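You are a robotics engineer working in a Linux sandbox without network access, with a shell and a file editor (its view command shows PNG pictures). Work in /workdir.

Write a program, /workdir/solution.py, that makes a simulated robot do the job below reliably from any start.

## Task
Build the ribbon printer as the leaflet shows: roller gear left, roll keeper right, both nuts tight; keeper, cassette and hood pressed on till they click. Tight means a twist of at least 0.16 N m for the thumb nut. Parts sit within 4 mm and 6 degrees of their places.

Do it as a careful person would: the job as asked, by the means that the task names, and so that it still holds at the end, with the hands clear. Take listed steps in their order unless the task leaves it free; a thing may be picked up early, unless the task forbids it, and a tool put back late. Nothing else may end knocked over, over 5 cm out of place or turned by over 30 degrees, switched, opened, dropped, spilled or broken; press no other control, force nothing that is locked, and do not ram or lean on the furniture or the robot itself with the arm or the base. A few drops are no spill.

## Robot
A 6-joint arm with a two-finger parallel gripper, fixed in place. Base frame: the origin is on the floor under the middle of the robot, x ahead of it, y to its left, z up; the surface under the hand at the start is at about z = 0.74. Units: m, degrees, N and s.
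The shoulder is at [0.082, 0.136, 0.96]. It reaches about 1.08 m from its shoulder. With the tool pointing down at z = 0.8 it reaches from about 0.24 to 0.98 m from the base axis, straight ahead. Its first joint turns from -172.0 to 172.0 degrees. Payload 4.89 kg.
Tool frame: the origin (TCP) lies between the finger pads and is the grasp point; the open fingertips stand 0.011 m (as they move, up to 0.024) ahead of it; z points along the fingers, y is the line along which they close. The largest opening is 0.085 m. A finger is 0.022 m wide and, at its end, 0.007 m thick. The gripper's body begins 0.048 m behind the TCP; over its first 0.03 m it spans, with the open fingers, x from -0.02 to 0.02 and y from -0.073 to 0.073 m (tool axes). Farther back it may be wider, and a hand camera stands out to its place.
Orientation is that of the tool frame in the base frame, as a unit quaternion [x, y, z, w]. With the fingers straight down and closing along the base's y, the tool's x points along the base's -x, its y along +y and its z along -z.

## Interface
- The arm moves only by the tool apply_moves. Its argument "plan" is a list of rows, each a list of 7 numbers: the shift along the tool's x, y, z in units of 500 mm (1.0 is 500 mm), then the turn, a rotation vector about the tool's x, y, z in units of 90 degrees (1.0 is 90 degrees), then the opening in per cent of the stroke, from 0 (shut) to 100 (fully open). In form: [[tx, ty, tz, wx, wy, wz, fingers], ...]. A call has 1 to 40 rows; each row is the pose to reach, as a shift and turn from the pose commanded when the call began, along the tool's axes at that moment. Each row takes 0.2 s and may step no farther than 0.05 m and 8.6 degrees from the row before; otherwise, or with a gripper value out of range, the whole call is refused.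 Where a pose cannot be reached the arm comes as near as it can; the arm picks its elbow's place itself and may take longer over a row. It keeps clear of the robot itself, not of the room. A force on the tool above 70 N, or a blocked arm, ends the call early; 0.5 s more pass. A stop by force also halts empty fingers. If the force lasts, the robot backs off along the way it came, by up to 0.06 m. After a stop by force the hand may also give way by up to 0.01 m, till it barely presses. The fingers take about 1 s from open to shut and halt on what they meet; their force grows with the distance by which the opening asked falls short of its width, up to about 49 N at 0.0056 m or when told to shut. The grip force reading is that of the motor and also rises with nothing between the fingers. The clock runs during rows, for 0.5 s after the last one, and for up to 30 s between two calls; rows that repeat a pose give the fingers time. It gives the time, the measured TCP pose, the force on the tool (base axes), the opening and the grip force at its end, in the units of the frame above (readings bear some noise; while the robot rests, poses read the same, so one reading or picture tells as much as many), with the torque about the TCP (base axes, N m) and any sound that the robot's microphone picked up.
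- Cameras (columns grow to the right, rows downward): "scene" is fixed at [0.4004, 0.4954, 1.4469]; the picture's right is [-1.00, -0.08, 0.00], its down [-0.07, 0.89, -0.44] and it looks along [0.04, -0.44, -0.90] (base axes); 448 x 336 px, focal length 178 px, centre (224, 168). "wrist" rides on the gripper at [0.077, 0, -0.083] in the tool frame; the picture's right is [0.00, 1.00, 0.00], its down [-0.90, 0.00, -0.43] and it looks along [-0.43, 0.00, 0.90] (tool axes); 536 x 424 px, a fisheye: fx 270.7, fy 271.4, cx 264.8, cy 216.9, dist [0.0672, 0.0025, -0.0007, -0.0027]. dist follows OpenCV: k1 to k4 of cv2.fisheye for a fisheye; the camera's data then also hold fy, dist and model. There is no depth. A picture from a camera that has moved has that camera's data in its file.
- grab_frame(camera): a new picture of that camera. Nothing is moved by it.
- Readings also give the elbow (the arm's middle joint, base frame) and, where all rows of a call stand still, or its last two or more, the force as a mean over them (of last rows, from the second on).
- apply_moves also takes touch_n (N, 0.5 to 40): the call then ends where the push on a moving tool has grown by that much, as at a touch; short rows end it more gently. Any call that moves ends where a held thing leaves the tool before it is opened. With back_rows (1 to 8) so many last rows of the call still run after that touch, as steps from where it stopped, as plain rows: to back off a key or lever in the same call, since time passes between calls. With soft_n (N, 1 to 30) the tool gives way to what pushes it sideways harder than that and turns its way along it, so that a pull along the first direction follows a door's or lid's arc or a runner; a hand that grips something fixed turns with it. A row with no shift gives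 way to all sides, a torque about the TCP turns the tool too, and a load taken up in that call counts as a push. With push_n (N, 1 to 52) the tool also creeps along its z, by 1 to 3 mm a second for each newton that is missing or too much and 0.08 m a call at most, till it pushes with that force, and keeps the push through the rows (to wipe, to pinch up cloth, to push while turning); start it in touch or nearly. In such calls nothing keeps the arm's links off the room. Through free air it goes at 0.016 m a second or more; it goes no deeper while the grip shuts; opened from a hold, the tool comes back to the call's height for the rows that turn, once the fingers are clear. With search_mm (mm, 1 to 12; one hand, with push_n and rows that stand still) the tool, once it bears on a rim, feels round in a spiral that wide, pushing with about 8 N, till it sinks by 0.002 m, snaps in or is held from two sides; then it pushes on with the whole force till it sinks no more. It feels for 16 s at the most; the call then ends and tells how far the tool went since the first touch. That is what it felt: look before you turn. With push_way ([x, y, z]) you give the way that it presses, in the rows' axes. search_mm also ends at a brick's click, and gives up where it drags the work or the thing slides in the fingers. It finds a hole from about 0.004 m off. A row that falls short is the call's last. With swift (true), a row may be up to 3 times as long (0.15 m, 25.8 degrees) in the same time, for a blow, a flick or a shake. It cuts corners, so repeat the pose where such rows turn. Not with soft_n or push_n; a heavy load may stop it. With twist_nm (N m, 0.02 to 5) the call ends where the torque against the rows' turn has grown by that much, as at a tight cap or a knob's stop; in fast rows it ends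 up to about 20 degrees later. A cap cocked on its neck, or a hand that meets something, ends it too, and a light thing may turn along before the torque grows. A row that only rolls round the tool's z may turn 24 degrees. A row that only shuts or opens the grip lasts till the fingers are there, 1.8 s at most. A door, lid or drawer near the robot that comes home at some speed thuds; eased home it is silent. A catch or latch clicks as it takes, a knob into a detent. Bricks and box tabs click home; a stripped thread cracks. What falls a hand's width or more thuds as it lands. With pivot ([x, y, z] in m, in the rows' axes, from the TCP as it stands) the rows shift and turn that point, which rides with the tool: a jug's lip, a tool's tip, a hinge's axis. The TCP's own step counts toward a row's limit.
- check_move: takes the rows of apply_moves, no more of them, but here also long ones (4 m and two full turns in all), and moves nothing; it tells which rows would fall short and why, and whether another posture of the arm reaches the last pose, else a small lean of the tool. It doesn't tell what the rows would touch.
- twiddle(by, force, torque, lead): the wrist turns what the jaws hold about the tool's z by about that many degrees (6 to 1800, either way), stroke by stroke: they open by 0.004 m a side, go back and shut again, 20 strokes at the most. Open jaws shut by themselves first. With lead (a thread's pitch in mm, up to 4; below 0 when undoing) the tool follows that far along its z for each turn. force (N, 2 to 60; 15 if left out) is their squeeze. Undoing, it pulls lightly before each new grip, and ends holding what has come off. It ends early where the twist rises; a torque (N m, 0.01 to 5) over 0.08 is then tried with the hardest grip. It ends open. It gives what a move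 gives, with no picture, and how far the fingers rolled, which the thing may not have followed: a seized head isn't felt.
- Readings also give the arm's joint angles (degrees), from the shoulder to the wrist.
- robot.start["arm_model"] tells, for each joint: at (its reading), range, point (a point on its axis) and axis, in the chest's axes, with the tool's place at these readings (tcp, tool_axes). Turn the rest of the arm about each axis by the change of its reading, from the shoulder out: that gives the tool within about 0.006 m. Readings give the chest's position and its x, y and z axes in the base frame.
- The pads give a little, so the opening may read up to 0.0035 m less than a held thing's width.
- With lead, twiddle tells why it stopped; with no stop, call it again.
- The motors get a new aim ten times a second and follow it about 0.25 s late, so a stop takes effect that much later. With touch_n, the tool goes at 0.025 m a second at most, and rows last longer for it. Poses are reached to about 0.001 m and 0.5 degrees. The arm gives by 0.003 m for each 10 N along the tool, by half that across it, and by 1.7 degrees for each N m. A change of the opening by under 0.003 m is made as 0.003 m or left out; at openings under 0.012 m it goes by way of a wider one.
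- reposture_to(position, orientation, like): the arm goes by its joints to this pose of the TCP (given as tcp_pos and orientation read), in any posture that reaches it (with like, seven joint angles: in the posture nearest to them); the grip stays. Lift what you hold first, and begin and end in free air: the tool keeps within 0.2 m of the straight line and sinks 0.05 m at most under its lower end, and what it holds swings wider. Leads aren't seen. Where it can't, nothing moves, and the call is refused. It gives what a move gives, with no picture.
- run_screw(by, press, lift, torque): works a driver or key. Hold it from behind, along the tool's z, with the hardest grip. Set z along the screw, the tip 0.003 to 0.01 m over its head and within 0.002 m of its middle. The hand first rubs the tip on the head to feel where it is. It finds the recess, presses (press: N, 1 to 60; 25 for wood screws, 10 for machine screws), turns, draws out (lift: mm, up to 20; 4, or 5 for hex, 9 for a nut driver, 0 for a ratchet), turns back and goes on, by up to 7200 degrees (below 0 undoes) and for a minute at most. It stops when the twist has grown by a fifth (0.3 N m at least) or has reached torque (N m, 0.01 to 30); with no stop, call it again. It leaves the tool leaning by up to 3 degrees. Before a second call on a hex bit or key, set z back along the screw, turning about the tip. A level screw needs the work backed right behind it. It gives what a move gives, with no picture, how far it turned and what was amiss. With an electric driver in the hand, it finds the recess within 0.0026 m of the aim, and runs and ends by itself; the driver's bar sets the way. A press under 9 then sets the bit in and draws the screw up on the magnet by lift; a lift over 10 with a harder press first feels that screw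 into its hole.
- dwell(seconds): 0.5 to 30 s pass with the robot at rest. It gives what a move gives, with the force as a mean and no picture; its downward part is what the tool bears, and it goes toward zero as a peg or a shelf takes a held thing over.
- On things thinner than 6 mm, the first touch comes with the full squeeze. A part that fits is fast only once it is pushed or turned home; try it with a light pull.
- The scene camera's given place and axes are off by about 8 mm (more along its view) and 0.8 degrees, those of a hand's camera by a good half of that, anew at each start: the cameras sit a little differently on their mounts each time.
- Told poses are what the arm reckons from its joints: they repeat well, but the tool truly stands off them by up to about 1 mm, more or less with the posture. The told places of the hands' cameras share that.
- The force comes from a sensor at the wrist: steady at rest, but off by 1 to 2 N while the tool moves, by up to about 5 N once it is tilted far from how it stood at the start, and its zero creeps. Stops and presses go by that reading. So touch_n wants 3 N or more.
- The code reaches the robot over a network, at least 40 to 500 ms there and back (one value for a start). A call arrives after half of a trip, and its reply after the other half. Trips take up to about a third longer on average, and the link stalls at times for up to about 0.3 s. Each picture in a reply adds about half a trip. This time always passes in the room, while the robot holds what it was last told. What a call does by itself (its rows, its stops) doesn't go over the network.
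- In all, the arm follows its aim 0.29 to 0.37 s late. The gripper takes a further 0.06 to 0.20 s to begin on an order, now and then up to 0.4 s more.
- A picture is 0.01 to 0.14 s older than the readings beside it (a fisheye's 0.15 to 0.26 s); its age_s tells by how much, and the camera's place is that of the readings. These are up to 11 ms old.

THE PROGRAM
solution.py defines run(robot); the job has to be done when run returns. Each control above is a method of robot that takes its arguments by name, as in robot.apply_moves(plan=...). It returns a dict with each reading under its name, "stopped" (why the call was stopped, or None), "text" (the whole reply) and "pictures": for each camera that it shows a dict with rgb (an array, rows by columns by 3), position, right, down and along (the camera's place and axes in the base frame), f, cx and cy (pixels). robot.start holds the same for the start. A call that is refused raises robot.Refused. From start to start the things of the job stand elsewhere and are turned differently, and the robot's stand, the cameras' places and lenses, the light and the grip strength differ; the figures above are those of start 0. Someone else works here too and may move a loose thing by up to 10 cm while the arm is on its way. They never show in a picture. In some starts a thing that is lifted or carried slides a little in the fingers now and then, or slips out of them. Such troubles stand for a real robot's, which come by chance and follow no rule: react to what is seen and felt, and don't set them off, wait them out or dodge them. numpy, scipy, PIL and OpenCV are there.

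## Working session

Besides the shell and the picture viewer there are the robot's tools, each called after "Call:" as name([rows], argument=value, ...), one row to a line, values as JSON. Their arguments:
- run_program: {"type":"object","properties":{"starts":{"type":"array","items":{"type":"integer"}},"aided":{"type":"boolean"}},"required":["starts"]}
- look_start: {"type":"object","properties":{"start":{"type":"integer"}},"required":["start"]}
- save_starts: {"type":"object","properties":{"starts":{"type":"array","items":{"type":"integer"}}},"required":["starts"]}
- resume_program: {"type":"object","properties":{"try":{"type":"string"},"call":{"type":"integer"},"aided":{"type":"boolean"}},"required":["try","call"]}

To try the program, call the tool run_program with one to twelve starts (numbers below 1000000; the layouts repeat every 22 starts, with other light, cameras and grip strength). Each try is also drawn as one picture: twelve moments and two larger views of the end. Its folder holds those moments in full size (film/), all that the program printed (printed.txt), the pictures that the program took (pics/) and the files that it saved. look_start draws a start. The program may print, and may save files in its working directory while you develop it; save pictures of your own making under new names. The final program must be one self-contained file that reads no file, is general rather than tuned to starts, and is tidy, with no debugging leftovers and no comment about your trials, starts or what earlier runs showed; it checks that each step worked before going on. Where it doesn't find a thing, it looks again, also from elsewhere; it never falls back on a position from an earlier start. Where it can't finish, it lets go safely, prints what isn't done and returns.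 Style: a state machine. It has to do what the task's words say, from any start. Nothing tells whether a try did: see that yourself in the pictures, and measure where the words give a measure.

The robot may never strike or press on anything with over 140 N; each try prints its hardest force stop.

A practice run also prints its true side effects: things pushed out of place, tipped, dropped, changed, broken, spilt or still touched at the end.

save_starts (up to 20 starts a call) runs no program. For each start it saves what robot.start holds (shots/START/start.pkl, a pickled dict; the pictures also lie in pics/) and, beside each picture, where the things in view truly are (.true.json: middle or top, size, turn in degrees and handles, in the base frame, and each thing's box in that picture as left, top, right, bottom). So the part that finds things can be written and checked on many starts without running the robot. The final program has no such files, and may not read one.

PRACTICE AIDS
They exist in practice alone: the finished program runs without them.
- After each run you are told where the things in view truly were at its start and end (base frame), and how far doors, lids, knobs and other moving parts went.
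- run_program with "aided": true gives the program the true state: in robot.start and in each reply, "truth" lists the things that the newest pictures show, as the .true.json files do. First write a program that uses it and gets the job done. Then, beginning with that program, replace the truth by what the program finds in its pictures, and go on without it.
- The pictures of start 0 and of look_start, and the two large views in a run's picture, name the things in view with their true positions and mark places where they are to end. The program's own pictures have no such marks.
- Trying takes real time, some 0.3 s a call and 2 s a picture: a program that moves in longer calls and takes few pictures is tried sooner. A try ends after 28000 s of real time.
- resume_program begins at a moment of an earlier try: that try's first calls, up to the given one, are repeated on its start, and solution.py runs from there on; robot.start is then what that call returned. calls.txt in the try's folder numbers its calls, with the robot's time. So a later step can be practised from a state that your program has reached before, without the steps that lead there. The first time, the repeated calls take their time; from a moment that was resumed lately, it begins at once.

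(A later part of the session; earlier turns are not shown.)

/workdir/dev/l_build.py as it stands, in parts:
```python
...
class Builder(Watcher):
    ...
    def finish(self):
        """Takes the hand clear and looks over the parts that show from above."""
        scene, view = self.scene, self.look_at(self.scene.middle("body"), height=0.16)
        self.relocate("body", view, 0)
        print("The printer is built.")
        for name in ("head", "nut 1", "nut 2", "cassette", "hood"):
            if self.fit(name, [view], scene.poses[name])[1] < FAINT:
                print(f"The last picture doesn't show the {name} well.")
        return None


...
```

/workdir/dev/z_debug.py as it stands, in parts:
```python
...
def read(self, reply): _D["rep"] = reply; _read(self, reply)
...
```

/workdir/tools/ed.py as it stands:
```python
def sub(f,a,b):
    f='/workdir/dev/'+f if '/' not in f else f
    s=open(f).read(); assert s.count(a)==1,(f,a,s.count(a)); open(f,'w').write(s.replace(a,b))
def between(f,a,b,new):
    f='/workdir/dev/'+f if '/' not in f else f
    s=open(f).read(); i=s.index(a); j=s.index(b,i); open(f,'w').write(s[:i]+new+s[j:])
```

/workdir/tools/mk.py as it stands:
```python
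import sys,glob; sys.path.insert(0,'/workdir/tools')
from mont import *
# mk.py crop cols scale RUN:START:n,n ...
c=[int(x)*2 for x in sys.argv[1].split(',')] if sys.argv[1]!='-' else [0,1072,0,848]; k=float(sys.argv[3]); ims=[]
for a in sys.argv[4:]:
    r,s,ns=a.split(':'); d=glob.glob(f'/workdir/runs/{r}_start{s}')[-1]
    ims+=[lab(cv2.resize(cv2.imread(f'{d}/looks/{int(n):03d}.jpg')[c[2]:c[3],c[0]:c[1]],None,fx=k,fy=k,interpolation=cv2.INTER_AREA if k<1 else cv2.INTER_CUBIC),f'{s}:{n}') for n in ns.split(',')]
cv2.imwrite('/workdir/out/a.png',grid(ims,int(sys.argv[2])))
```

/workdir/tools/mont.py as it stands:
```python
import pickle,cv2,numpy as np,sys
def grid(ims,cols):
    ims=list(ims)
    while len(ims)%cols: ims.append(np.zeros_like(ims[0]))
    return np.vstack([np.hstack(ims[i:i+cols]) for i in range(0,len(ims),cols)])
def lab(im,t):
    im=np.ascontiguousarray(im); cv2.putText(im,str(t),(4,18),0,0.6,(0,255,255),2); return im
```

```bash
cd /workdir; for s in 308 320 325; do grep "look" runs/026_start$s/log.txt | tail -1; grep "fit nut 2" runs/026_start$s/log.txt | tail -1; done; python tools/mk.py - 3 0.7 $(for s in 308 320 325; do echo 026:$s:$(grep "look" runs/026_start$s/log.txt | tail -1 | awk '{print $2}'); done)
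```

```text
   look 82
     fit nut 2 0.18 [0.05 0.07 0.00][0.0 0.0 -0.0]
   look 74
     fit nut 2 0.60 [0.08 0.41 -0.00][0.0 -0.0 -0.0]
   look 74
     fit nut 2 0.22 [0.25 0.14 0.00][0.0 0.0 -0.0]
```

View /workdir/out/a.png

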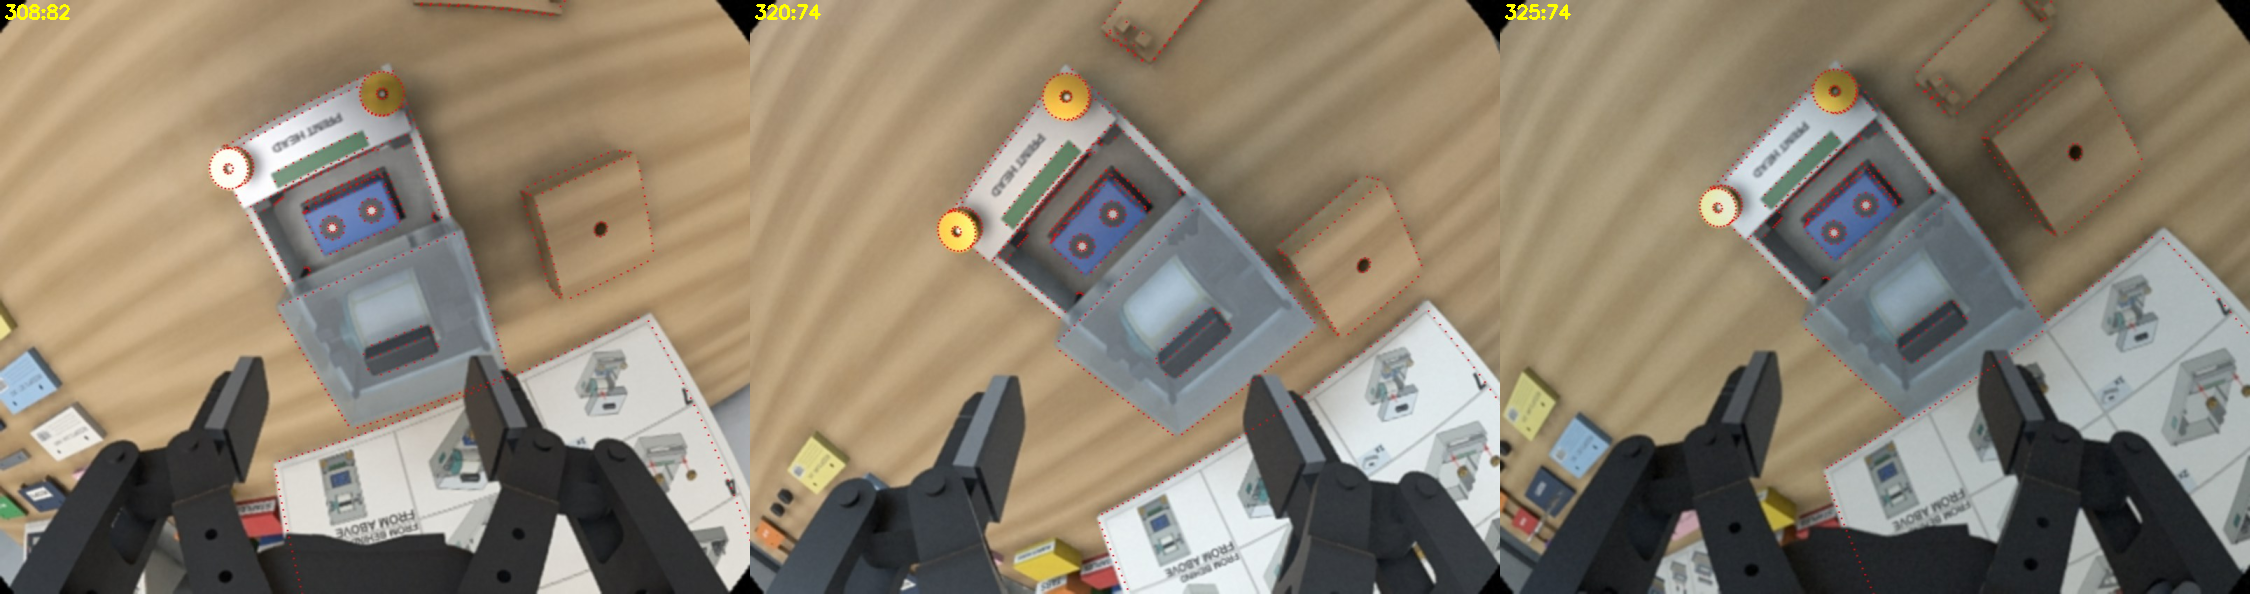

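```bash
cd /workdir; python - <<'E'
exec(open('/workdir/tools/ed.py').read())
sub('dev/l_build.py','''for name in ("head", "nut 1", "nut 2", "cassette", "hood"):''','''for name in ("head", "cassette", "hood"):''')
E
cp -r dev old/dev_027; tools/build.sh None; cat tools/build.sh; cat tools/sm.py
```

```text
#!/bin/bash
# build.sh final | build.sh [ONLY list as python]
cd /workdir
cat dev/[a-l]_*.py > solution.py
if [ "$1" != final ]; then
  echo "ONLY = ${1:-None}" >> solution.py
  echo "STATES = '$(cat dev/states.txt)'.split()" >> solution.py
  cat dev/z_debug.py >> solution.py
  [ -n "$2" ] && cat "$2" >> solution.py
fi
python tools/names.py
import sys,glob,re
# sm.py RUN [starts]: one line per job with the notable numbers
for d in sorted(glob.glob(f'/workdir/runs/{sys.argv[1]}_*'),key=lambda d:int(d.split('start')[-1])):
    if len(sys.argv)>2 and d.split('start')[-1] not in sys.argv[2].split(','): continue
    print('==',d.split('/')[-1]); state=part=None; row=[]; look=0
    def flush():
        global row
        if row: print('  ',part,' '.join(row))
        row=[]
    for l in open(d+'/log.txt'):
        l=l.rstrip()
        if l.startswith('END'): flush(); print('  ',l[:l.index(']')+1]); break
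        if not l.startswith(' '):
            w=l.split(' ',1); 
            if w[0] in('Traceback',) or 'Error' in w[0]: row.append(l[:150]); continue
            if len(w)<2: continue
            if w[1]!=part: flush(); part=w[1]
            state=w[0]; 
            if state not in 'survey calibrate feel_table take_stock plan reach take carry align insert regrip_nut tick_off tighten press release verify finish'.split(): row.append('<'+state+'>')
            continue
        t=l.split()
        if not t: continue
        if t[0]=='look': look=t[1]
        elif t[0]=='fit':
            m=re.match(r'\s+fit (.*) (\d\.\d+) \[(.*?)\]\[(.*?)\]',l); n,s=m[1],float(m[2]); dd=sum(float(x)**2 for x in m[3].split())**.5; a=sum(float(x)**2 for x in m[4].split())**.5
            if state not in('calibrate','take_stock','plan','take') and (s<0.3 or dd>3): row.append(f'{state[:3]}[{look}]:{n}={s:.2f}/{dd:.1f}mm')
        elif t[0]=='grasp':
            m=re.findall(r'\[(.*?)\]',l); dd=sum(float(x)**2 for x in m[0].split())**.5; a=sum(float(x)**2 for x in m[1].split())**.5
            if t[1]!='True' or dd>2 or a>3: row.append(f'G[{look}]{"" if t[1]=="True" else "LOST"}{dd:.1f}mm/{a:.1f}')
        elif t[0]=='above': row.append(f'{state[:3]}={t[2]}')
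        elif t[0]=='cost':
            if float(t[1])>5 or t[-1]!='True': row.append(f'cost{t[1]}/lean{t[3]}'+('' if t[-1]=='True' else '/'+t[4]+t[5]))
        elif t[0]=='cpu':
            if float(t[1])>15 and state!='survey': row.append(f'cpu-{state}{t[1]}')
        elif t[0]=='table': row.append(' '.join(t))
        elif t[0]=='NOTE': row.append('{'+' '.join(t[1:])+'}')
        elif re.match(r'\d+s$',t[0]):
            if 'stopped' in l and 'TOUCH' not in l: row.append('STOP:'+l[l.index('stopped'):][:70])
            elif 'TOUCH' in l and state not in('insert','feel_table','set_down'): row.append(f'touch-{state}')
            if 'search_mm' in l: row.append('SPIRAL')
            h=re.search(r"\['.*?'\]",l)
            if h: row.append(h[0].replace("'",''))
            if t[1]=='twidd': row.append('tw'+re.search(r"rolled': ([-\d]+)",l)[1]+('*' if 'rose' in l else ''))
    else: flush()
```

Call:
run_program(starts=[326,400,401,402,403,404,405,406,407,408,409,410], aided=true)

```text
start 326: the program ran to its end; ended at 812 s after 210 calls; force stops 0; side effects: none; picture: runs/027_start326/film.png
truly, at the start (base frame, m): printer body middle [0.65, 0.255, 0.774], turned -157.0 degrees; roll spindle middle [0.447, 0.489, 0.796], turned 9.0 degrees; blank label roll middle [0.338, 0.606, 0.764], turned 157.0 degrees; platen roller middle [0.452, 0.3, 0.759], turned 20.0 degrees; print head middle [0.579, 0.464, 0.745], turned 135.0 degrees; roll keeper middle [0.31, 0.427, 0.747], turned -92.0 degrees; ribbon cassette middle [0.927, 0.427, 0.756], turned 36.0 degrees; roll hood middle [0.8, 0.488, 0.764], turned -155.0 degrees; thumb nut middle [0.827, 0.336, 0.747], turned 56.0 degrees; thumb nut middle [0.835, 0.145, 0.747], turned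 -176.0 degrees; roller rest middle [0.452, 0.3, 0.751], turned 20.0 degrees
truly, at the end (base frame, m): printer body middle [0.65, 0.255, 0.774], turned -157.0 degrees; roll spindle middle [0.671, 0.211, 0.784], turned -67.0 degrees; blank label roll middle [0.67, 0.21, 0.783], turned 113.0 degrees; platen roller middle [0.625, 0.318, 0.771], turned -157.0 degrees; print head middle [0.619, 0.329, 0.79], turned -157.0 degrees; roll keeper middle [0.641, 0.198, 0.784], turned -67.0 degrees; ribbon cassette middle [0.64, 0.279, 0.764], turned -157.0 degrees; roll hood middle [0.67, 0.208, 0.81], turned -157.0 degrees; thumb nut middle [0.573, 0.318, 0.803], turned 72.0 degrees; thumb nut middle [0.659, 0.354, 0.803], turned -175.0 degrees; roller rest middle [0.452, 0.301, 0.751], turned 20.0 degrees; spindle block middle [0.447, 0.489, 0.754], turned 9.0 degrees
The printer is built.

start 400: the program ran to its end; ended at 778 s after 202 calls; force stops 0; side effects: none; picture: runs/027_start400/film.png
truly, at the start (base frame, m): printer body middle [0.534, 0.627, 0.774], turned -2.0 degrees; roll spindle middle [0.245, 0.676, 0.792], turned 101.0 degrees; blank label roll middle [0.201, 0.491, 0.764], turned 138.0 degrees; platen roller middle [0.363, 0.534, 0.759], turned 35.0 degrees; print head middle [0.618, 0.376, 0.745], turned -83.0 degrees; roll keeper middle [0.211, 0.586, 0.747], turned -16.0 degrees; ribbon cassette middle [0.758, 0.514, 0.756], turned -93.0 degrees; roll hood middle [0.7, 0.665, 0.764], turned -5.0 degrees; thumb nut middle [0.677, 0.573, 0.747], turned -172.0 degrees; thumb nut middle [0.807, 0.558, 0.747], turned 23.0 degrees
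truly, at the end (base frame, m): printer body middle [0.534, 0.627, 0.774], turned -2.0 degrees; roll spindle middle [0.536, 0.675, 0.784], turned 88.0 degrees; blank label roll middle [0.536, 0.675, 0.783], turned 88.0 degrees; platen roller middle [0.531, 0.558, 0.771], turned -3.0 degrees; print head middle [0.531, 0.547, 0.79], turned -2.0 degrees; roll keeper middle [0.568, 0.674, 0.784], turned 88.0 degrees; ribbon cassette middle [0.533, 0.601, 0.764], turned -2.0 degrees; roll hood middle [0.536, 0.678, 0.81], turned -2.0 degrees; thumb nut middle [0.483, 0.541, 0.803], turned 169.0 degrees; thumb nut middle [0.577, 0.538, 0.803], turned 108.0 degrees; spindle block middle [0.37, 0.659, 0.754], turned 0.0 degrees; leaflet middle [0.477, 0.855, 0.873], turned -1.0 degrees; roller rest middle [0.362, 0.535, 0.751], turned 35.0 degrees; staple carton middle [0.81, 0.85, 0.755], turned -6.0 degrees; rubber band carton middle [0.86, 0.782, 0.753], turned -3.0 degrees; ribbon carton middle [0.815, 0.93, 0.785], turned 3.0 degrees
The printer is built.

start 401: the program ran to its end; ended at 884 s after 223 calls; force stops 0; side effects: none; picture: runs/027_start401/film.png
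truly, at the start (base frame, m): printer body middle [0.824, -0.012, 0.774], turned -37.0 degrees; roll spindle middle [0.813, 0.246, 0.776], turned 79.0 degrees; blank label roll middle [0.731, 0.28, 0.764], turned -34.0 degrees; platen roller middle [0.632, 0.067, 0.759], turned -38.0 degrees; print head middle [0.588, -0.007, 0.745], turned 162.0 degrees; roll keeper middle [0.587, 0.217, 0.747], turned -140.0 degrees; ribbon cassette middle [1.066, -0.227, 0.756], turned -91.0 degrees; roll hood middle [0.961, -0.104, 0.764], turned -48.0 degrees; thumb nut middle [0.877, -0.257, 0.747], turned -63.0 degrees; thumb nut middle [0.663, -0.314, 0.747], turned 120.0 degrees; roller rest middle [0.632, 0.067, 0.751], turned -38.0 degrees; spindle block middle [0.77, 0.143, 0.754], turned -39.0 degrees
truly, at the end (base frame, m): printer body middle [0.82, -0.011, 0.774], turned -37.0 degrees; roll spindle middle [0.849, 0.027, 0.784], turned 53.0 degrees; blank label roll middle [0.849, 0.026, 0.783], turned -128.0 degrees; platen roller middle [0.778, -0.066, 0.771], turned -37.0 degrees; print head middle [0.772, -0.075, 0.79], turned -37.0 degrees; roll keeper middle [0.874, 0.007, 0.784], turned -127.0 degrees; ribbon cassette middle [0.804, -0.032, 0.764], turned -38.0 degrees; roll hood middle [0.85, 0.029, 0.81], turned -37.0 degrees; thumb nut middle [0.729, -0.054, 0.803], turned -72.0 degrees; thumb nut middle [0.804, -0.11, 0.803], turned 119.0 degrees; spindle block middle [0.77, 0.143, 0.754], turned -39.0 degrees; roller rest middle [0.632, 0.067, 0.751], turned -38.0 degrees; leaflet middle [1.033, 0.199, 0.873], turned -45.0 degrees; rubber band carton middle [1.196, -0.091, 0.753], turned -48.0 degrees; staple carton middle [1.209, -0.007, 0.755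], turned -51.0 degrees
The printer is built.

start 402: the program ran to its end; ended at 879 s after 222 calls; force stops 0; side effects: none; picture: runs/027_start402/film.png
truly, at the start (base frame, m): printer body middle [0.573, 0.629, 0.774], turned -21.0 degrees; roll spindle middle [0.272, 0.653, 0.792], turned 82.0 degrees; blank label roll middle [0.294, 0.795, 0.764], turned -56.0 degrees; platen roller middle [0.398, 0.512, 0.759], turned -12.0 degrees; print head middle [0.599, 0.436, 0.745], turned 50.0 degrees; roll keeper middle [0.264, 0.55, 0.747], turned 171.0 degrees; ribbon cassette middle [0.77, 0.442, 0.756], turned 162.0 degrees; roll hood middle [0.851, 0.626, 0.764], turned -96.0 degrees; thumb nut middle [0.731, 0.593, 0.747], turned -45.0 degrees; thumb nut middle [0.818, 0.513, 0.747], turned 166.0 degrees; roller rest middle [0.398, 0.513, 0.751], turned -12.0 degrees; spindle block middle [0.42, 0.66, 0.754], turned 0.0 degrees
truly, at the end (base frame, m): printer body middle [0.573, 0.629, 0.774], turned -21.0 degrees; roll spindle middle [0.589, 0.673, 0.784], turned 69.0 degrees; blank label roll middle [0.59, 0.673, 0.783], turned -111.0 degrees; platen roller middle [0.548, 0.565, 0.771], turned -21.0 degrees; print head middle [0.545, 0.554, 0.79], turned -20.0 degrees; roll keeper middle [0.619, 0.662, 0.784], turned 69.0 degrees; ribbon cassette middle [0.564, 0.604, 0.764], turned 159.0 degrees; roll hood middle [0.591, 0.676, 0.81], turned 159.0 degrees; thumb nut middle [0.586, 0.53, 0.803], turned -63.0 degrees; thumb nut middle [0.498, 0.563, 0.803], turned -90.0 degrees; spindle block middle [0.42, 0.66, 0.754], turned 0.0 degrees; leaflet middle [0.582, 0.866, 0.873], turned 0.0 degrees; roller rest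 middle [0.398, 0.513, 0.751], turned -12.0 degrees; staple carton middle [0.86, 0.85, 0.755], turned -6.0 degrees; rubber band carton middle [0.91, 0.782, 0.753], turned -3.0 degrees; ribbon carton middle [0.865, 0.93, 0.785], turned 3.0 degrees
The printer is built.

start 403: the program ran to its end; ended at 987 s after 258 calls; force stops 0; side effects: none; picture: runs/027_start403/film.png
truly, at the start (base frame, m): printer body middle [0.529, 0.648, 0.774], turned -176.0 degrees; roll spindle middle [0.572, 0.437, 0.792], turned 126.0 degrees; blank label roll middle [0.259, 0.587, 0.764], turned 106.0 degrees; platen roller middle [0.356, 0.457, 0.759], turned -23.0 degrees; print head middle [0.666, 0.275, 0.745], turned -26.0 degrees; roll keeper middle [0.183, 0.493, 0.747], turned -7.0 degrees; ribbon cassette middle [0.843, 0.579, 0.756], turned 9.0 degrees; roll hood middle [0.738, 0.679, 0.764], turned 1.0 degrees; thumb nut middle [0.66, 0.446, 0.747], turned -14.0 degrees; thumb nut middle [0.802, 0.485, 0.747], turned -63.0 degrees; roller rest middle [0.356, 0.458, 0.751], turned -23.0 degrees; spindle block middle [0.37, 0.66, 0.754], turned 0.0 degrees
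truly, at the end (base frame, m): printer body middle [0.528, 0.648, 0.774], turned -176.0 degrees; roll spindle middle [0.533, 0.6, 0.784], turned 94.0 degrees; blank label roll middle [0.532, 0.6, 0.783], turned 94.0 degrees; platen roller middle [0.524, 0.717, 0.771], turned -176.0 degrees; print head middle [0.523, 0.729, 0.79], turned -176.0 degrees; roll keeper middle [0.501, 0.598, 0.784], turned -86.0 degrees; ribbon cassette middle [0.527, 0.674, 0.764], turned -176.0 degrees; roll hood middle [0.532, 0.598, 0.81], turned 4.0 degrees; thumb nut middle [0.569, 0.739, 0.803], turned -7.0 degrees; thumb nut middle [0.476, 0.733, 0.803], turned -144.0 degrees; spindle block middle [0.37, 0.66, 0.754], turned 0.0 degrees; leaflet middle [0.53, 0.873, 0.873], turned 0.0 degrees; roller rest middle [0.356, 0.457, 0.751], turned -23.0 degrees; staple carton middle [0.81, 0.85, 0.755], turned -6.0 degrees; rubber band carton middle [0.86, 0.782, 0.753], turned -3.0 degrees; ribbon carton middle [0.815, 0.93, 0.785], turned 3.0 degrees
The printer is built.

start 404: the program ran to its end; ended at 872 s after 219 calls; force stops 0; side effects: none; picture: runs/027_start404/film.png
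truly, at the start (base frame, m): printer body middle [0.647, 0.383, 0.774], turned 81.0 degrees; roll spindle middle [0.621, 0.655, 0.777], turned -16.0 degrees; blank label roll middle [0.374, 0.59, 0.764], turned -103.0 degrees; platen roller middle [0.428, 0.487, 0.759], turned 6.0 degrees; print head middle [0.895, 0.535, 0.745], turned 96.0 degrees; roll keeper middle [0.369, 0.373, 0.747], turned -7.0 degrees; ribbon cassette middle [0.916, 0.253, 0.756], turned 6.0 degrees; roll hood middle [0.751, 0.547, 0.764], turned -82.0 degrees; thumb nut middle [0.747, 0.201, 0.747], turned 18.0 degrees; thumb nut middle [0.886, 0.42, 0.747], turned 83.0 degrees; roller rest middle [0.428, 0.487, 0.751], turned 6.0 degrees
truly, at the end (base frame, m): printer body middle [0.647, 0.383, 0.774], turned 81.0 degrees; roll spindle middle [0.6, 0.391, 0.784], turned -9.0 degrees; blank label roll middle [0.6, 0.392, 0.783], turned -9.0 degrees; platen roller middle [0.716, 0.373, 0.771], turned 81.0 degrees; print head middle [0.726, 0.371, 0.79], turned 82.0 degrees; roll keeper middle [0.605, 0.423, 0.784], turned -9.0 degrees; ribbon cassette middle [0.672, 0.379, 0.764], turned -99.0 degrees; roll hood middle [0.597, 0.391, 0.81], turned -99.0 degrees; thumb nut middle [0.741, 0.416, 0.803], turned 13.0 degrees; thumb nut middle [0.727, 0.324, 0.803], turned 175.0 degrees; spindle block middle [0.588, 0.548, 0.754], turned 3.0 degrees; roller rest middle [0.428, 0.487, 0.751], turned 5.0 degrees; leaflet middle [0.63, 0.773, 0.873], turned 0.0 degrees
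The printer is built.

start 405: the program ran to its end; ended at 882 s after 217 calls; force stops 0; side effects: none; picture: runs/027_start405/film.png
truly, at the start (base frame, m): printer body middle [0.771, -0.306, 0.774], turned -95.0 degrees; roll spindle middle [0.715, -0.187, 0.792], turned 8.0 degrees; blank label roll middle [0.837, 0.004, 0.764], turned -86.0 degrees; platen roller middle [0.627, -0.092, 0.759], turned -100.0 degrees; print head middle [0.549, -0.244, 0.745], turned -124.0 degrees; roll keeper middle [0.68, 0.046, 0.747], turned -13.0 degrees; ribbon cassette middle [0.587, -0.499, 0.756], turned 154.0 degrees; roll hood middle [0.825, -0.474, 0.764], turned -77.0 degrees; thumb nut middle [0.589, -0.34, 0.747], turned 176.0 degrees; thumb nut middle [0.429, -0.475, 0.747], turned 25.0 degrees
truly, at the end (base frame, m): printer body middle [0.771, -0.306, 0.774], turned -95.0 degrees; roll spindle middle [0.819, -0.311, 0.784], turned -5.0 degrees; blank label roll middle [0.819, -0.311, 0.783], turned 175.0 degrees; platen roller middle [0.702, -0.299, 0.771], turned -95.0 degrees; print head middle [0.692, -0.299, 0.79], turned -95.0 degrees; roll keeper middle [0.816, -0.343, 0.784], turned -5.0 degrees; ribbon cassette middle [0.745, -0.304, 0.764], turned -95.0 degrees; roll hood middle [0.821, -0.31, 0.81], turned -95.0 degrees; thumb nut middle [0.679, -0.345, 0.803], turned 160.0 degrees; thumb nut middle [0.688, -0.251, 0.803], turned 47.0 degrees; spindle block middle [0.81, -0.12, 0.754], turned -90.0 degrees; leaflet middle [1.014, -0.227, 0.873], turned -88.0 degrees; roller rest middle [0.628, -0.093, 0.751], turned -100.0 degrees; staple carton middle [1.0, -0.56, 0.755], turned -96.0 degrees; rubber band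 carton middle [0.932, -0.61, 0.753], turned -93.0 degrees; ribbon carton middle [1.08, -0.565, 0.785], turned -87.0 degrees
The printer is built.

start 406: the program ran to its end; ended at 880 s after 258 calls; force stops 0; side effects: none; picture: runs/027_start406/film.png
truly, at the start (base frame, m): printer body middle [0.655, 0.451, 0.774], turned -12.0 degrees; roll spindle middle [0.525, 0.378, 0.792], turned 178.0 degrees; blank label roll middle [0.34, 0.52, 0.764], turned 150.0 degrees; platen roller middle [0.437, 0.287, 0.759], turned -1.0 degrees; print head middle [0.599, 0.274, 0.745], turned 20.0 degrees; roll keeper middle [0.378, 0.355, 0.747], turned -88.0 degrees; ribbon cassette middle [0.883, 0.198, 0.756], turned 40.0 degrees; roll hood middle [0.896, 0.431, 0.764], turned -2.0 degrees; thumb nut middle [0.776, 0.365, 0.747], turned -134.0 degrees; thumb nut middle [0.817, 0.183, 0.747], turned 40.0 degrees; roller rest middle [0.437, 0.287, 0.751], turned -1.0 degrees; spindle block middle [0.47, 0.51, 0.754], turned 0.0 degrees
truly, at the end (base frame, m): printer body middle [0.654, 0.451, 0.774], turned -12.0 degrees; roll spindle middle [0.664, 0.498, 0.784], turned 77.0 degrees; blank label roll middle [0.665, 0.498, 0.783], turned 77.0 degrees; platen roller middle [0.639, 0.383, 0.771], turned -12.0 degrees; print head middle [0.637, 0.372, 0.79], turned -12.0 degrees; roll keeper middle [0.695, 0.491, 0.784], turned -102.0 degrees; ribbon cassette middle [0.648, 0.425, 0.764], turned 168.0 degrees; roll hood middle [0.665, 0.5, 0.81], turned -12.0 degrees; thumb nut middle [0.589, 0.375, 0.803], turned -144.0 degrees; thumb nut middle [0.681, 0.355, 0.803], turned -21.0 degrees; spindle block middle [0.47, 0.51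, 0.754], turned 0.0 degrees; leaflet middle [0.632, 0.711, 0.873], turned 0.0 degrees; roller rest middle [0.437, 0.288, 0.751], turned -1.0 degrees; rubber band carton middle [0.96, 0.632, 0.753], turned -3.0 degrees; staple carton middle [0.91, 0.7, 0.755], turned -6.0 degrees; ribbon carton middle [0.915, 0.78, 0.785], turned 3.0 degrees
The printer is built.

start 407: the program ran to its end; ended at 771 s after 200 calls; force stops 0; side effects: none; picture: runs/027_start407/film.png
truly, at the start (base frame, m): printer body middle [0.386, 0.7, 0.774], turned 7.0 degrees; roll spindle middle [0.07, 0.471, 0.792], turned -172.0 degrees; blank label roll middle [0.109, 0.841, 0.764], turned -57.0 degrees; platen roller middle [0.297, 0.493, 0.759], turned 14.0 degrees; print head middle [0.426, 0.482, 0.745], turned 30.0 degrees; roll keeper middle [0.055, 0.724, 0.747], turned 152.0 degrees; ribbon cassette middle [0.542, 0.509, 0.756], turned -124.0 degrees; roll hood middle [0.623, 0.704, 0.764], turned -77.0 degrees; thumb nut middle [0.713, 0.566, 0.747], turned -80.0 degrees; thumb nut middle [0.647, 0.572, 0.747], turned -13.0 degrees; roller rest middle [0.297, 0.493, 0.751], turned 14.0 degrees
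truly, at the end (base frame, m): printer body middle [0.386, 0.699, 0.774], turned 7.0 degrees; roll spindle middle [0.379, 0.747, 0.784], turned 97.0 degrees; blank label roll middle [0.38, 0.747, 0.783], turned -83.0 degrees; platen roller middle [0.394, 0.631, 0.771], turned 7.0 degrees; print head middle [0.396, 0.62, 0.79], turned 7.0 degrees; roll keeper middle [0.411, 0.751, 0.784], turned 97.0 degrees; ribbon cassette middle [0.389, 0.674, 0.764], turned 7.0 degrees; roll hood middle [0.379, 0.75, 0.81], turned -173.0 degrees; thumb nut middle [0.443, 0.618, 0.803], turned -79.0 degrees; thumb nut middle [0.35, 0.606, 0.803], turned -5.0 degrees; leaflet middle [0.38, 0.924, 0.873], turned 0.0 degrees; spindle block middle [0.22, 0.71, 0.754], turned 0.0 degrees; roller rest middle [0.297, 0.492, 0.751], turned 15.0 degrees; staple carton middle [0.66, 0.9, 0.755], turned -6.0 degrees; rubber band carton middle [0.71, 0.832, 0.753], turned -3.0 degrees; ribbon carton middle [0.665, 0.98, 0.785], turned 3.0 degrees
The printer is built.

start 408: the program ran to its end; ended at 806 s after 203 calls; force stops 0; side effects: none; picture: runs/027_start408/film.png
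truly, at the start (base frame, m): printer body middle [0.601, 0.588, 0.774], turned 4.0 degrees; roll spindle middle [0.362, 0.783, 0.792], turned -94.0 degrees; blank label roll middle [0.361, 0.665, 0.764], turned 65.0 degrees; platen roller middle [0.456, 0.474, 0.759], turned 12.0 degrees; print head middle [0.856, 0.555, 0.745], turned 170.0 degrees; roll keeper middle [0.235, 0.569, 0.747], turned 18.0 degrees; ribbon cassette middle [0.754, 0.548, 0.756], turned 93.0 degrees; roll hood middle [0.788, 0.694, 0.764], turned 96.0 degrees; thumb nut middle [0.775, 0.373, 0.747], turned -90.0 degrees
truly, at the end (base frame, m): printer body middle [0.599, 0.588, 0.774], turned 2.0 degrees; roll spindle middle [0.597, 0.636, 0.784], turned -88.0 degrees; blank label roll middle [0.596, 0.635, 0.783], turned 92.0 degrees; platen roller middle [0.601, 0.519, 0.771], turned 2.0 degrees; print head middle [0.601, 0.507, 0.79], turned 2.0 degrees; roll keeper middle [0.629, 0.637, 0.784], turned 92.0 degrees; ribbon cassette middle [0.6, 0.562, 0.764], turned -178.0 degrees; roll hood middle [0.598, 0.638, 0.81], turned -178.0 degrees; thumb nut middle [0.649, 0.501, 0.803], turned -101.0 degrees; thumb nut middle [0.555, 0.498, 0.803], turned -108.0 degrees; spindle block middle [0.47, 0.709, 0.754], turned 0.0 degrees; roller rest middle [0.455, 0.475, 0.751], turned 12.0 degrees; leaflet middle [0.63, 0.902, 0.873], turned 0.0 degrees
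The printer is built.

start 409: the program ran to its end; ended at 1234 s after 343 calls; force stops 0; side effects: none; picture: runs/027_start409/film.png
truly, at the start (base frame, m): printer body middle [0.646, 0.561, 0.774], turned -99.0 degrees; roll spindle middle [0.523, 0.602, 0.779], turned 115.0 degrees; blank label roll middle [0.303, 0.602, 0.764], turned 125.0 degrees; platen roller middle [0.417, 0.402, 0.759], turned 22.0 degrees; print head middle [0.68, 0.382, 0.745], turned -94.0 degrees; roll keeper middle [0.284, 0.442, 0.747], turned 77.0 degrees; ribbon cassette middle [0.838, 0.476, 0.756], turned 81.0 degrees; roll hood middle [0.864, 0.601, 0.764], turned 176.0 degrees; thumb nut middle [0.79, 0.251, 0.747], turned -52.0 degrees; thumb nut middle [0.832, 0.309, 0.747], turned 156.0 degrees; roller rest middle [0.417, 0.402, 0.751], turned 22.0 degrees; spindle block middle [0.427, 0.563, 0.754], turned 12.0 degrees
truly, at the end (base frame, m): printer body middle [0.646, 0.561, 0.774], turned -99.0 degrees; roll spindle middle [0.693, 0.554, 0.784], turned 171.0 degrees; blank label roll middle [0.693, 0.554, 0.783], turned 171.0 degrees; platen roller middle [0.578, 0.572, 0.771], turned -99.0 degrees; print head middle [0.567, 0.574, 0.79], turned -99.0 degrees; roll keeper middle [0.688, 0.522, 0.784], turned 171.0 degrees; ribbon cassette middle [0.62, 0.565, 0.764], turned 81.0 degrees; roll hood middle [0.696, 0.553, 0.81], turned -99.0 degrees; thumb nut middle [0.566, 0.621, 0.803], turned -38.0 degrees; thumb nut middle [0.552, 0.528, 0.803], turned 86.0 degrees; spindle block middle [0.426, 0.563, 0.754], turned 12.0 degrees; leaflet middle [0.517, 0.798, 0.873], turned 6.0 degrees; roller rest middle [0.417, 0.402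, 0.751], turned 22.0 degrees; rubber band carton middle [0.91, 0.732, 0.753], turned -3.0 degrees; staple carton middle [0.86, 0.8, 0.755], turned -6.0 degrees; ribbon carton middle [0.865, 0.88, 0.785], turned 3.0 degrees
The printer is built.

start 410: the program ran to its end; ended at 804 s after 203 calls; force stops 0; side effects: none; picture: runs/027_start410/film.png
truly, at the start (base frame, m): printer body middle [0.319, -0.683, 0.774], turned 45.0 degrees; roll spindle middle [0.622, -0.483, 0.792], turned -2.0 degrees; blank label roll middle [0.665, -0.601, 0.764], turned 91.0 degrees; platen roller middle [0.399, -0.507, 0.759], turned -130.0 degrees; print head middle [0.222, -0.869, 0.745], turned -42.0 degrees; roll keeper middle [0.45, -0.566, 0.747], turned 52.0 degrees; ribbon cassette middle [0.217, -0.534, 0.756], turned -120.0 degrees; roll hood middle [0.135, -0.95, 0.764], turned -109.0 degrees; thumb nut middle [0.121, -0.722, 0.747], turned -26.0 degrees; thumb nut middle [-0.006, -0.702, 0.747], turned 53.0 degrees; roller rest middle [0.4, -0.507, 0.751], turned -130.0 degrees
truly, at the end (base frame, m): printer body middle [0.319, -0.682, 0.774], turned 46.0 degrees; roll spindle middle [0.285, -0.649, 0.784], turned 136.0 degrees; blank label roll middle [0.285, -0.649, 0.783], turned -44.0 degrees; platen roller middle [0.368, -0.731, 0.771], turned 46.0 degrees; print head middle [0.376, -0.739, 0.79], turned 46.0 degrees; roll keeper middle [0.307, -0.626, 0.784], turned -44.0 degrees; ribbon cassette middle [0.337, -0.701, 0.764], turned -134.0 degrees; roll hood middle [0.283, -0.647, 0.81], turned -134.0 degrees; thumb nut middle [0.349, -0.778, 0.803], turned -24.0 degrees; thumb nut middle [0.415, -0.71, 0.803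], turned 65.0 degrees; spindle block middle [0.488, -0.657, 0.754], turned -135.0 degrees; roller rest middle [0.4, -0.507, 0.751], turned -130.0 degrees; leaflet middle [0.506, -0.886, 0.873], turned -140.0 degrees
The printer is built.
```

```bash
cd /workdir; python tools/sm.py 027 | sed -e 's/ins=[-0-9.]* //g; s/tw1080 //g' | grep -v "^   [a-z 12]* ins=[-0-9.]*$" | cut -c1-330 | awk '!/nut [12] tw[0-9*]* (tw[0-9]*\* )?tig=/ || /\{|G\[|SPIRAL/' | awk '!/^   (cassette|keeper|hood) \[[a-z ]*\] pre=[-0-9.]*$/'
```

```text
== 027_start326
   spindle {sweep 4 cassette=0.37 block=0.00} table 0.739 seat [80.5 12.0 -78.5] {ex 9 True up[0.00 0.00 1.00] z16 flat 0.81 free 0.00} {ex 11 True up[-0.00 -0.00 1.00] z55 flat 0.81 free 0.00} {search block 11} {sweep 1 block=0.46} {ex 14 True up[0.00 0.00 1.00] z14 flat 0.66 free 0.00} {found 14} cpu-take_stock21
   roller cost6.8/lean0/15 ins=0.0
   nut 1 tw1050 tw900 tw238* tig=1.7
   nut 2 tw1050 tw900 tw238* tig=2.8
   cassette cost2.2/lean12/12/fitup1.0 <set_down> G[48]3.1mm/0.4 [snap] pre=-0.8
   reel cost7.7/lean45/45 ins=-0.6
   hood rea[70]:hood=0.82/3.3mm ali[73]:body=0.76/3.1mm [snap] pre=-2.2
   END 811.3 left []
== 027_start400
   spindle {sweep 3} table 0.7401 seat [79.4 -5.5 -88.9] {ex 9 True up[-0.00 0.00 1.00] z50 flat 0.80 free 0.00} ins=-1.8
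   nut 1 tw1050 tw900 tw238* tig=3.6
   reel cost8.8/lean68/22 ins=0.6
   END 777.6 left []
== 027_start401
   spindle {sweep 2 cassette=0.46} table 0.7396 seat [81.0 2.8 -86.4] {ex 8 True up[-0.07 0.95 0.29] z35 flat 0.67 free 0.00} cost6.4/lean15/58 ins=1.2
   nut 1 tw1050 tw900 tw241* tig=0.6
   nut 2 tw1050 tw900 tw203* tig=0.6
   cassette cost7.1/lean36/36/fitup1.0 rea[44]:cassette=0.81/4.2mm <set_down> SPIRAL [snap] pre=-4.2 ver[53]:body=0.51/4.0mm
   reel cost9.7/lean60/33 ins=-0.7
   END 883.3 left []
== 027_start402
   spindle {sweep 3} table 0.7396 seat [75.2 1.4 -81.4] {ex 9 True up[-0.00 -0.00 1.00] z52 flat 0.68 free 0.00} ins=-0.1
   nut 1 STOP:stopped in row 5: the held thing left the tool {!! 31 the arm was stopped on its way (stopped in row 5: the held thing left the tool; the commanded pose is now the measured one)} <recover> {search nut 1 31} {ex 36 True up[0.00 0.00 1.00] z7 flat 0.58 free 0.61} {found 36} cpu-plan16 tw1050 tw900 tw238* tig=1.9
   nut 2 rea[43]:nut 2=0.74/4.7mm tw1060 tw900 tw238* tig=1.4
   reel cost7.9/lean60/30 rea[67]:reel=0.24/1.2mm ins=-0.4
   hood cost6.8/lean36/36 rea[73]:hood=0.75/3.2mm G[76]8.5mm/1.1 [snap] pre=-5.7
   END 878.6 left []
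== 027_start403
   spindle {sweep 4 cassette=0.00} table 0.74 seat [78.0 2.1 -89.1] {search cassette 8} {sweep 4 cassette=0.00} {ex 15 True up[0.00 0.00 1.00] z16 flat 0.84 free 0.34} {found 15} {ex 17 True up[0.00 -0.00 1.00] z50 flat 0.84 free 0.00} cpu-take_stock54 ins=-2.0
   nut 1 tw1050 tw900 tw238* tig=1.9
   nut 2 {!! 44 the fingers didn't close squarely on the nut 2} <recover> {search nut 2 44} {ex 49 True up[0.00 0.00 1.00] z7 flat 0.68 free 0.69} {found 49} tw960 tw900 tw302* tig=-0.4
   cassette cost4.2/lean24/24/fitup1.0 <set_down> [snap] pre=-1.6
   reel cost7.9/lean45/45 ins=-0.5
   hood G[92]2.1mm/0.7 [snap] pre=-0.9
   END 986.9 left []
== 027_start404
   spindle {sweep 4 spindle=0.48} table 0.7399 seat [75.8 -0.2 -85.6] {ex 10 True up[0.03 0.93 0.38] z37 flat 0.64 free 0.00} cost6.0/lean10/58 ins=0.3
   head cost9.8/lean38/38/fetchup1.0 <set_down> ins=-0.4
   nut 2 tw1050 tw900 tw237* tig=1.3
   reel cost7.7/lean45/45 ins=-0.3
   END 872.0 left []
== 027_start405
   spindle {sweep 4} table 0.7404 seat [70.3 -1.1 -85.8] {ex 10 True up[0.00 -0.00 1.00] z52 flat 0.76 free 0.00} ins=-0.5
   roller G[20]5.0mm/0.2 ins=-2.2
   nut 1 tw1050 tw900 tw208* tig=0.6
   nut 2 tw1060 tw900 tw202* tig=0.7
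   cassette rea[43]:cassette=0.00/0.0mm [snap] pre=-4.4
   reel cost7.8/lean45/45 ins=-0.3
   END 881.6 left []
== 027_start406
   spindle {sweep 3} table 0.74 seat [78.0 -1.7 -78.8] {ex 9 True up[-0.00 -0.00 1.00] z52 flat 0.83 free 0.00} ins=-0.0
   nut 1 tw1050 tw900 tw203* tig=0.6
   nut 2 STOP:stopped in row 11: the held thing left the tool {!! 36 the arm was stopped on its way (stopped in row 11: the held thing left the tool; the commanded pose is now the measured one)} <recover> {search nut 2 36} {ex 41 True up[-0.01 -0.00 -1.00] z7 flat 0.65 free 0.73} {found 41} cost8.6/lean44/45/turnup0.0 cpu-plan87
   reel cost7.7/lean52/38 ins=-1.2
   END 880.1 left []
== 027_start407
   spindle {sweep 4} table 0.7401 seat [74.5 -2.4 -79.4] {ex 10 True up[0.00 0.00 1.00] z49 flat 0.88 free 0.00} ins=-1.5
   nut 1 tw1050 tw900 tw228* tig=2.8
   nut 2 tw1060 tw900 tw198* tig=0.8
   reel cost7.8/lean60/30 ins=-1.6
   END 770.5 left []
== 027_start408
   spindle {sweep 3} table 0.74 seat [73.7 -6.1 -83.2] {ex 9 True up[0.00 -0.00 1.00] z51 flat 0.66 free 0.00} ins=-0.4
   head cost5.2/lean24/24 ins=1.2
   nut 1 STOP:stopped in row 4: it sank and bears again, or is held from two sides   SPIRAL tw1050 tw900 tw213* tig=1.8
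   nut 2 tw1060 tw900 tw201* tig=1.0
   cassette G[43]3.8mm/2.6 SPIRAL [snap] pre=-1.7
   reel cost9.7/lean68/22 ins=1.1
   hood cost7.6/lean36/36 G[68]5.7mm/0.4 [snap] pre=-3.8
   END 805.6 left []
== 027_start409
   spindle {sweep 3} table 0.7397 seat [77.1 -1.2 -91.3] {ex 9 True up[-0.01 0.86 0.50] z39 flat 0.62 free 0.00} cost7.1/lean2/58 ins=-0.1
   nut 1 tw1050 tw900 tw202* tig=1.9
   nut 2 STOP:stopped in row 7: the held thing left the tool {!! 36 the arm was stopped on its way (stopped in row 7: the held thing left the tool; the commanded pose is now the measured one)} <recover> {search nut 2 36} {ex 41 True up[0.07 1.00 -0.00] z11 flat 0.30 free 0.67} {found 41} cost9.1/lean45/45/turnup-1.0 cpu-plan198 
   reel cost7.9/lean45/45 G[93]8.0mm/12.4 STOP:stopped in row 4: it sank and bears again, or is held from two sides   SPIRAL ver[95]:reel=0.41/4.6mm ver[96]:reel=0.17/3.0mm ver[97]:reel=0.32/5.4mm {!! 97 the reel isn't in its seat} <recover> {search reel 97} {ex 102 True up[0.11 0.98 -0.16] z41 flat 0.32 free 0.61} {found 102} c
   hood cost6.6/lean36/36 rea[109]:hood=0.69/12.9mm cost6.6/lean36/36 STOP:stopped in row 4: the held thing left the tool {!! 111 the hood didn't come up} <recover> {search hood 111} {ex 116 True up[0.00 0.00 1.00] z24 flat 0.60 free 0.15} {found 116} cost6.6/lean36/36 cpu-plan30 G[120]7.6mm/1.2 [snap] pre=-6.1
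   END 1233.4 left []
== 027_start410
   spindle {sweep 3} table 0.74 seat [76.8 -2.7 -80.2] {ex 9 True up[0.00 0.00 1.00] z51 flat 0.81 free 0.00} ins=-1.0
   nut 1 tw1060 tw900 tw204* tig=0.7
   nut 2 tw1050 tw900 tw203* tig=1.8
   reel cost8.2/lean60/30 ins=0.9
   END 803.1 left []
```

```bash
cd /workdir; ls runs/027_start409; python tools/sm.py 027 409,406 | grep "nut 2\|reel" | cut -c300-1200; awk '/^plan reel/{p=1} /^plan hood/{p=0} p' runs/027_start409/log.txt | cut -c1-200 | head -90
```

```text
calls.txt
film
film.png
log.txt
looks
pics
printed.txt
solution.py
/lean44/45/turnup0.0 cpu-plan87 <set_down> {search nut 2 45} {ex 50 True up[-0.71 -0.70 0.00] z12 flat 0.55 free 0.56} {found 50} cost8.6/lean55/35/turnup1.0 <set_down> ins=4.7 tw1050 tw900 tw203* tig=2.9

an45/45/turnup-1.0 cpu-plan198 <set_down> {search nut 2 45} {ex 50 True up[0.00 -0.00 -1.00] z7 flat 0.75 free 0.76} {found 50} cost8.8/lean35/55/turnup0.0 cpu-plan48 <set_down> {search nut 2 54} {ex 59 True up[-0.86 -0.50 -0.00] z10 flat 0.75 free 0.74} {found 59} cost9.1/lean55/35/turnup1.0 cpu-plan16 <set_down> ins=4.1 tw1050 tw900 tw202* tig=0.6
 z41 flat 0.32 free 0.61} {found 102} cpu-plan29 ins=-2.0
plan reel
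     cost 7.9 lean 45/45 fit up0.0 open 78 final True
reach reel
   982s apply 13  d [31.5 28.4 -43.8] z98.1 w78.4/0   
   look 90
     fit reel 0.81 [0.03 -0.28 -0.00][-0.0 0.0 -0.0]
take reel
   984s apply 2  d [-7.6 -7.2 -10.6] z87.7 w78.4/0   
   986s apply 10 {'touch_n': 6} d [-17.9 -16.5 -25.0] z62.7 F [-1.3 2.7 0.8] M [-0.24 -0.19 0.32] w78.4/0   
   989s apply 1  d [0.1 0.0 0.0] z62.7 w52.8/48   
   look 91
     fit reel 0.75 [0.16 -0.16 -0.00][-0.0 0.0 -0.0]
   991s apply 7  d [-0.3 0.1 34.1] z96.8 w52.8/48   
   look 92
     grasp True [-0.04 0.02 0.07] [-0.0 -0.0 -0.0]
carry reel
   1000s apply 34  d [260.8 -21.2 -9.2] z87.3 w52.2/47   
align reel
   look 93
     grasp True [-5.98 0.22 5.25] [-0.4 -12.4 -0.4]
     fit body 0.50 [-1.75 0.03 0.00][0.0 0.0 -0.2]
   1005s apply 6  d [-1.4 -4.7 -8.4] z79.3 w52.5/47   
   look 94
     grasp True [0.00 0.00 0.00] [0.0 0.0 0.0]
     fit body 0.49 [0.34 0.07 0.00][0.0 0.0 -0.0]
     cpu 5
insert reel
   1010s apply 11 {'touch_n': 5} d [0.7 0.3 -18.1] z61.2 F [-2.0 -1.6 1.1] M [0.12 -0.18 -0.06] w52.5/47 stopped in row 10: TOUCH  
   1016s apply 4 {'push_n': 10, 'search_mm': 3, 'push_way': '[0.53 0.00 0.85]'} d [0.4 3.4 -8.6] z52.6 F [-1.0 -1.2 0.8] M [0.15 -0.09 -0.03] w52.2/47 stopped in row 4: it sank and bears again, or is 
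   1018s apply 2 {'touch_n': 5} d [0.1 0.0 0.0] z52.6 F [-0.6 -1.4 0.7] M [0.15 -0.07 -0.02] w52.2/47 stopped in row 2: TOUCH  
     above seat 2.2
release reel
   1019s apply 1  d [0.0 0.0 -0.1] z52.5 w62.3/0   
   1021s apply 5  d [-3.9 -19.5 28.5] z81.0 w62.3/0   
verify reel
   look 95
     fit body 0.51 [-0.32 0.01 0.00][0.0 0.0 -0.0]
     fit reel 0.41 [-1.16 -3.21 -3.12][-2.8 1.4 0.0]
   1025s apply 14  d [12.9 80.0 77.6] z158.7 w70.3/0   
   look 96
     fit body 0.56 [1.88 -0.30 0.00][0.0 0.0 0.1]
     fit reel 0.17 [-0.76 -0.38 -2.89][-0.3 1.0 0.0]
   1030s apply 16  d [0.0 -1.0 0.3] z158.7 w70.3/0   
   look 97
     fit body 0.56 [0.26 0.01 0.00][0.0 0.0 -0.0]
     fit reel 0.32 [-1.87 1.55 -4.78][-2.8 1.1 -0.0]
     NOTE !! 97 the reel isn't in its seat
recover reel
   1031s apply 1  d [0.0 0.0 0.0] z158.7 w78.4/0   
   1033s apply 6  d [-0.3 0.1 39.8] z198.5 w78.4/0   
plan reel
     NOTE search reel 97
   1038s apply 16  d [-6.4 -46.1 21.1] z219.6 w70.3/0   
   look 98
   1042s apply 16  d [-0.8 0.3 0.4] z219.9 w70.3/0   
   look 99
     fit reel 0.39 [-1.42 0.05 -1.16][-0.0 1.6 0.1]
   1054s apply 16  d [-0.3 0.1 -62.1] z158.2 w70.3/0   
   look 100
   1060s apply 16  d [0.0 0.0 0.2] z158.1 w70.3/0   
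   look 101
   1070s apply 29  d [0.4 -0.5 0.4] z158.6 w70.3/0   
   look 102
     NOTE ex 102 True up[0.11 0.98 -0.16] z41 flat 0.32 free 0.61
     NOTE found 102
     cost 3.9 lean 9/0 fit up0.0 open 68 final True
     cpu 29
reach reel
   1089s apply 11  d [0.2 -5.1 -58.0] z100.2 w67.2/0   
   look 103
     fit reel 0.56 [0.17 -0.04 -0.12][0.0 0.1 -0.0]
take reel
   1094s apply 2  d [0.0 1.4 -15.6] z85.1 w67.2/0   
   1097s apply 9 {'touch_n': 6} d [0.4 5.8 -34.4] z50.7 F [-0.5 -0.1 0.3] M [-0.01 -0.07 0.02] w67.2/0   
   1099s apply 1  d [0.1 0.0 0.2] z50.9 w52.5/39   
   look 104
     fit reel 0.45 [-0.22 -0.04 -0.37][0.0 0.1 -0.0]
   1102s apply 7  d [-0.3 0.2 33.7] z84.7 w52.2/39   
   look 105
     grasp True [0.92 0.21 1.05] [0.0 -0.5 -0.2]
carry reel
   1105s apply 5  d [-1.3 -8.1 8.1] z92.3 w52.2/38   
align reel
   look 106
     grasp True [-0.01 -0.05 0.08] [-0.0 0.0 0.0]
     fit body 0.63 [-0.54 0.07 0.00][0.0 0.0 0.0]
   1108s apply 5  d [-0.2 0.9 -11.6] z80.8 w52.2/39   
   look 107
     grasp True [0.00 0.00 0.00] [0.0 0.0 0.0]
     fit body 0.58 [0.01 -0.08 0.00][0.0 0.0 0.0]
```

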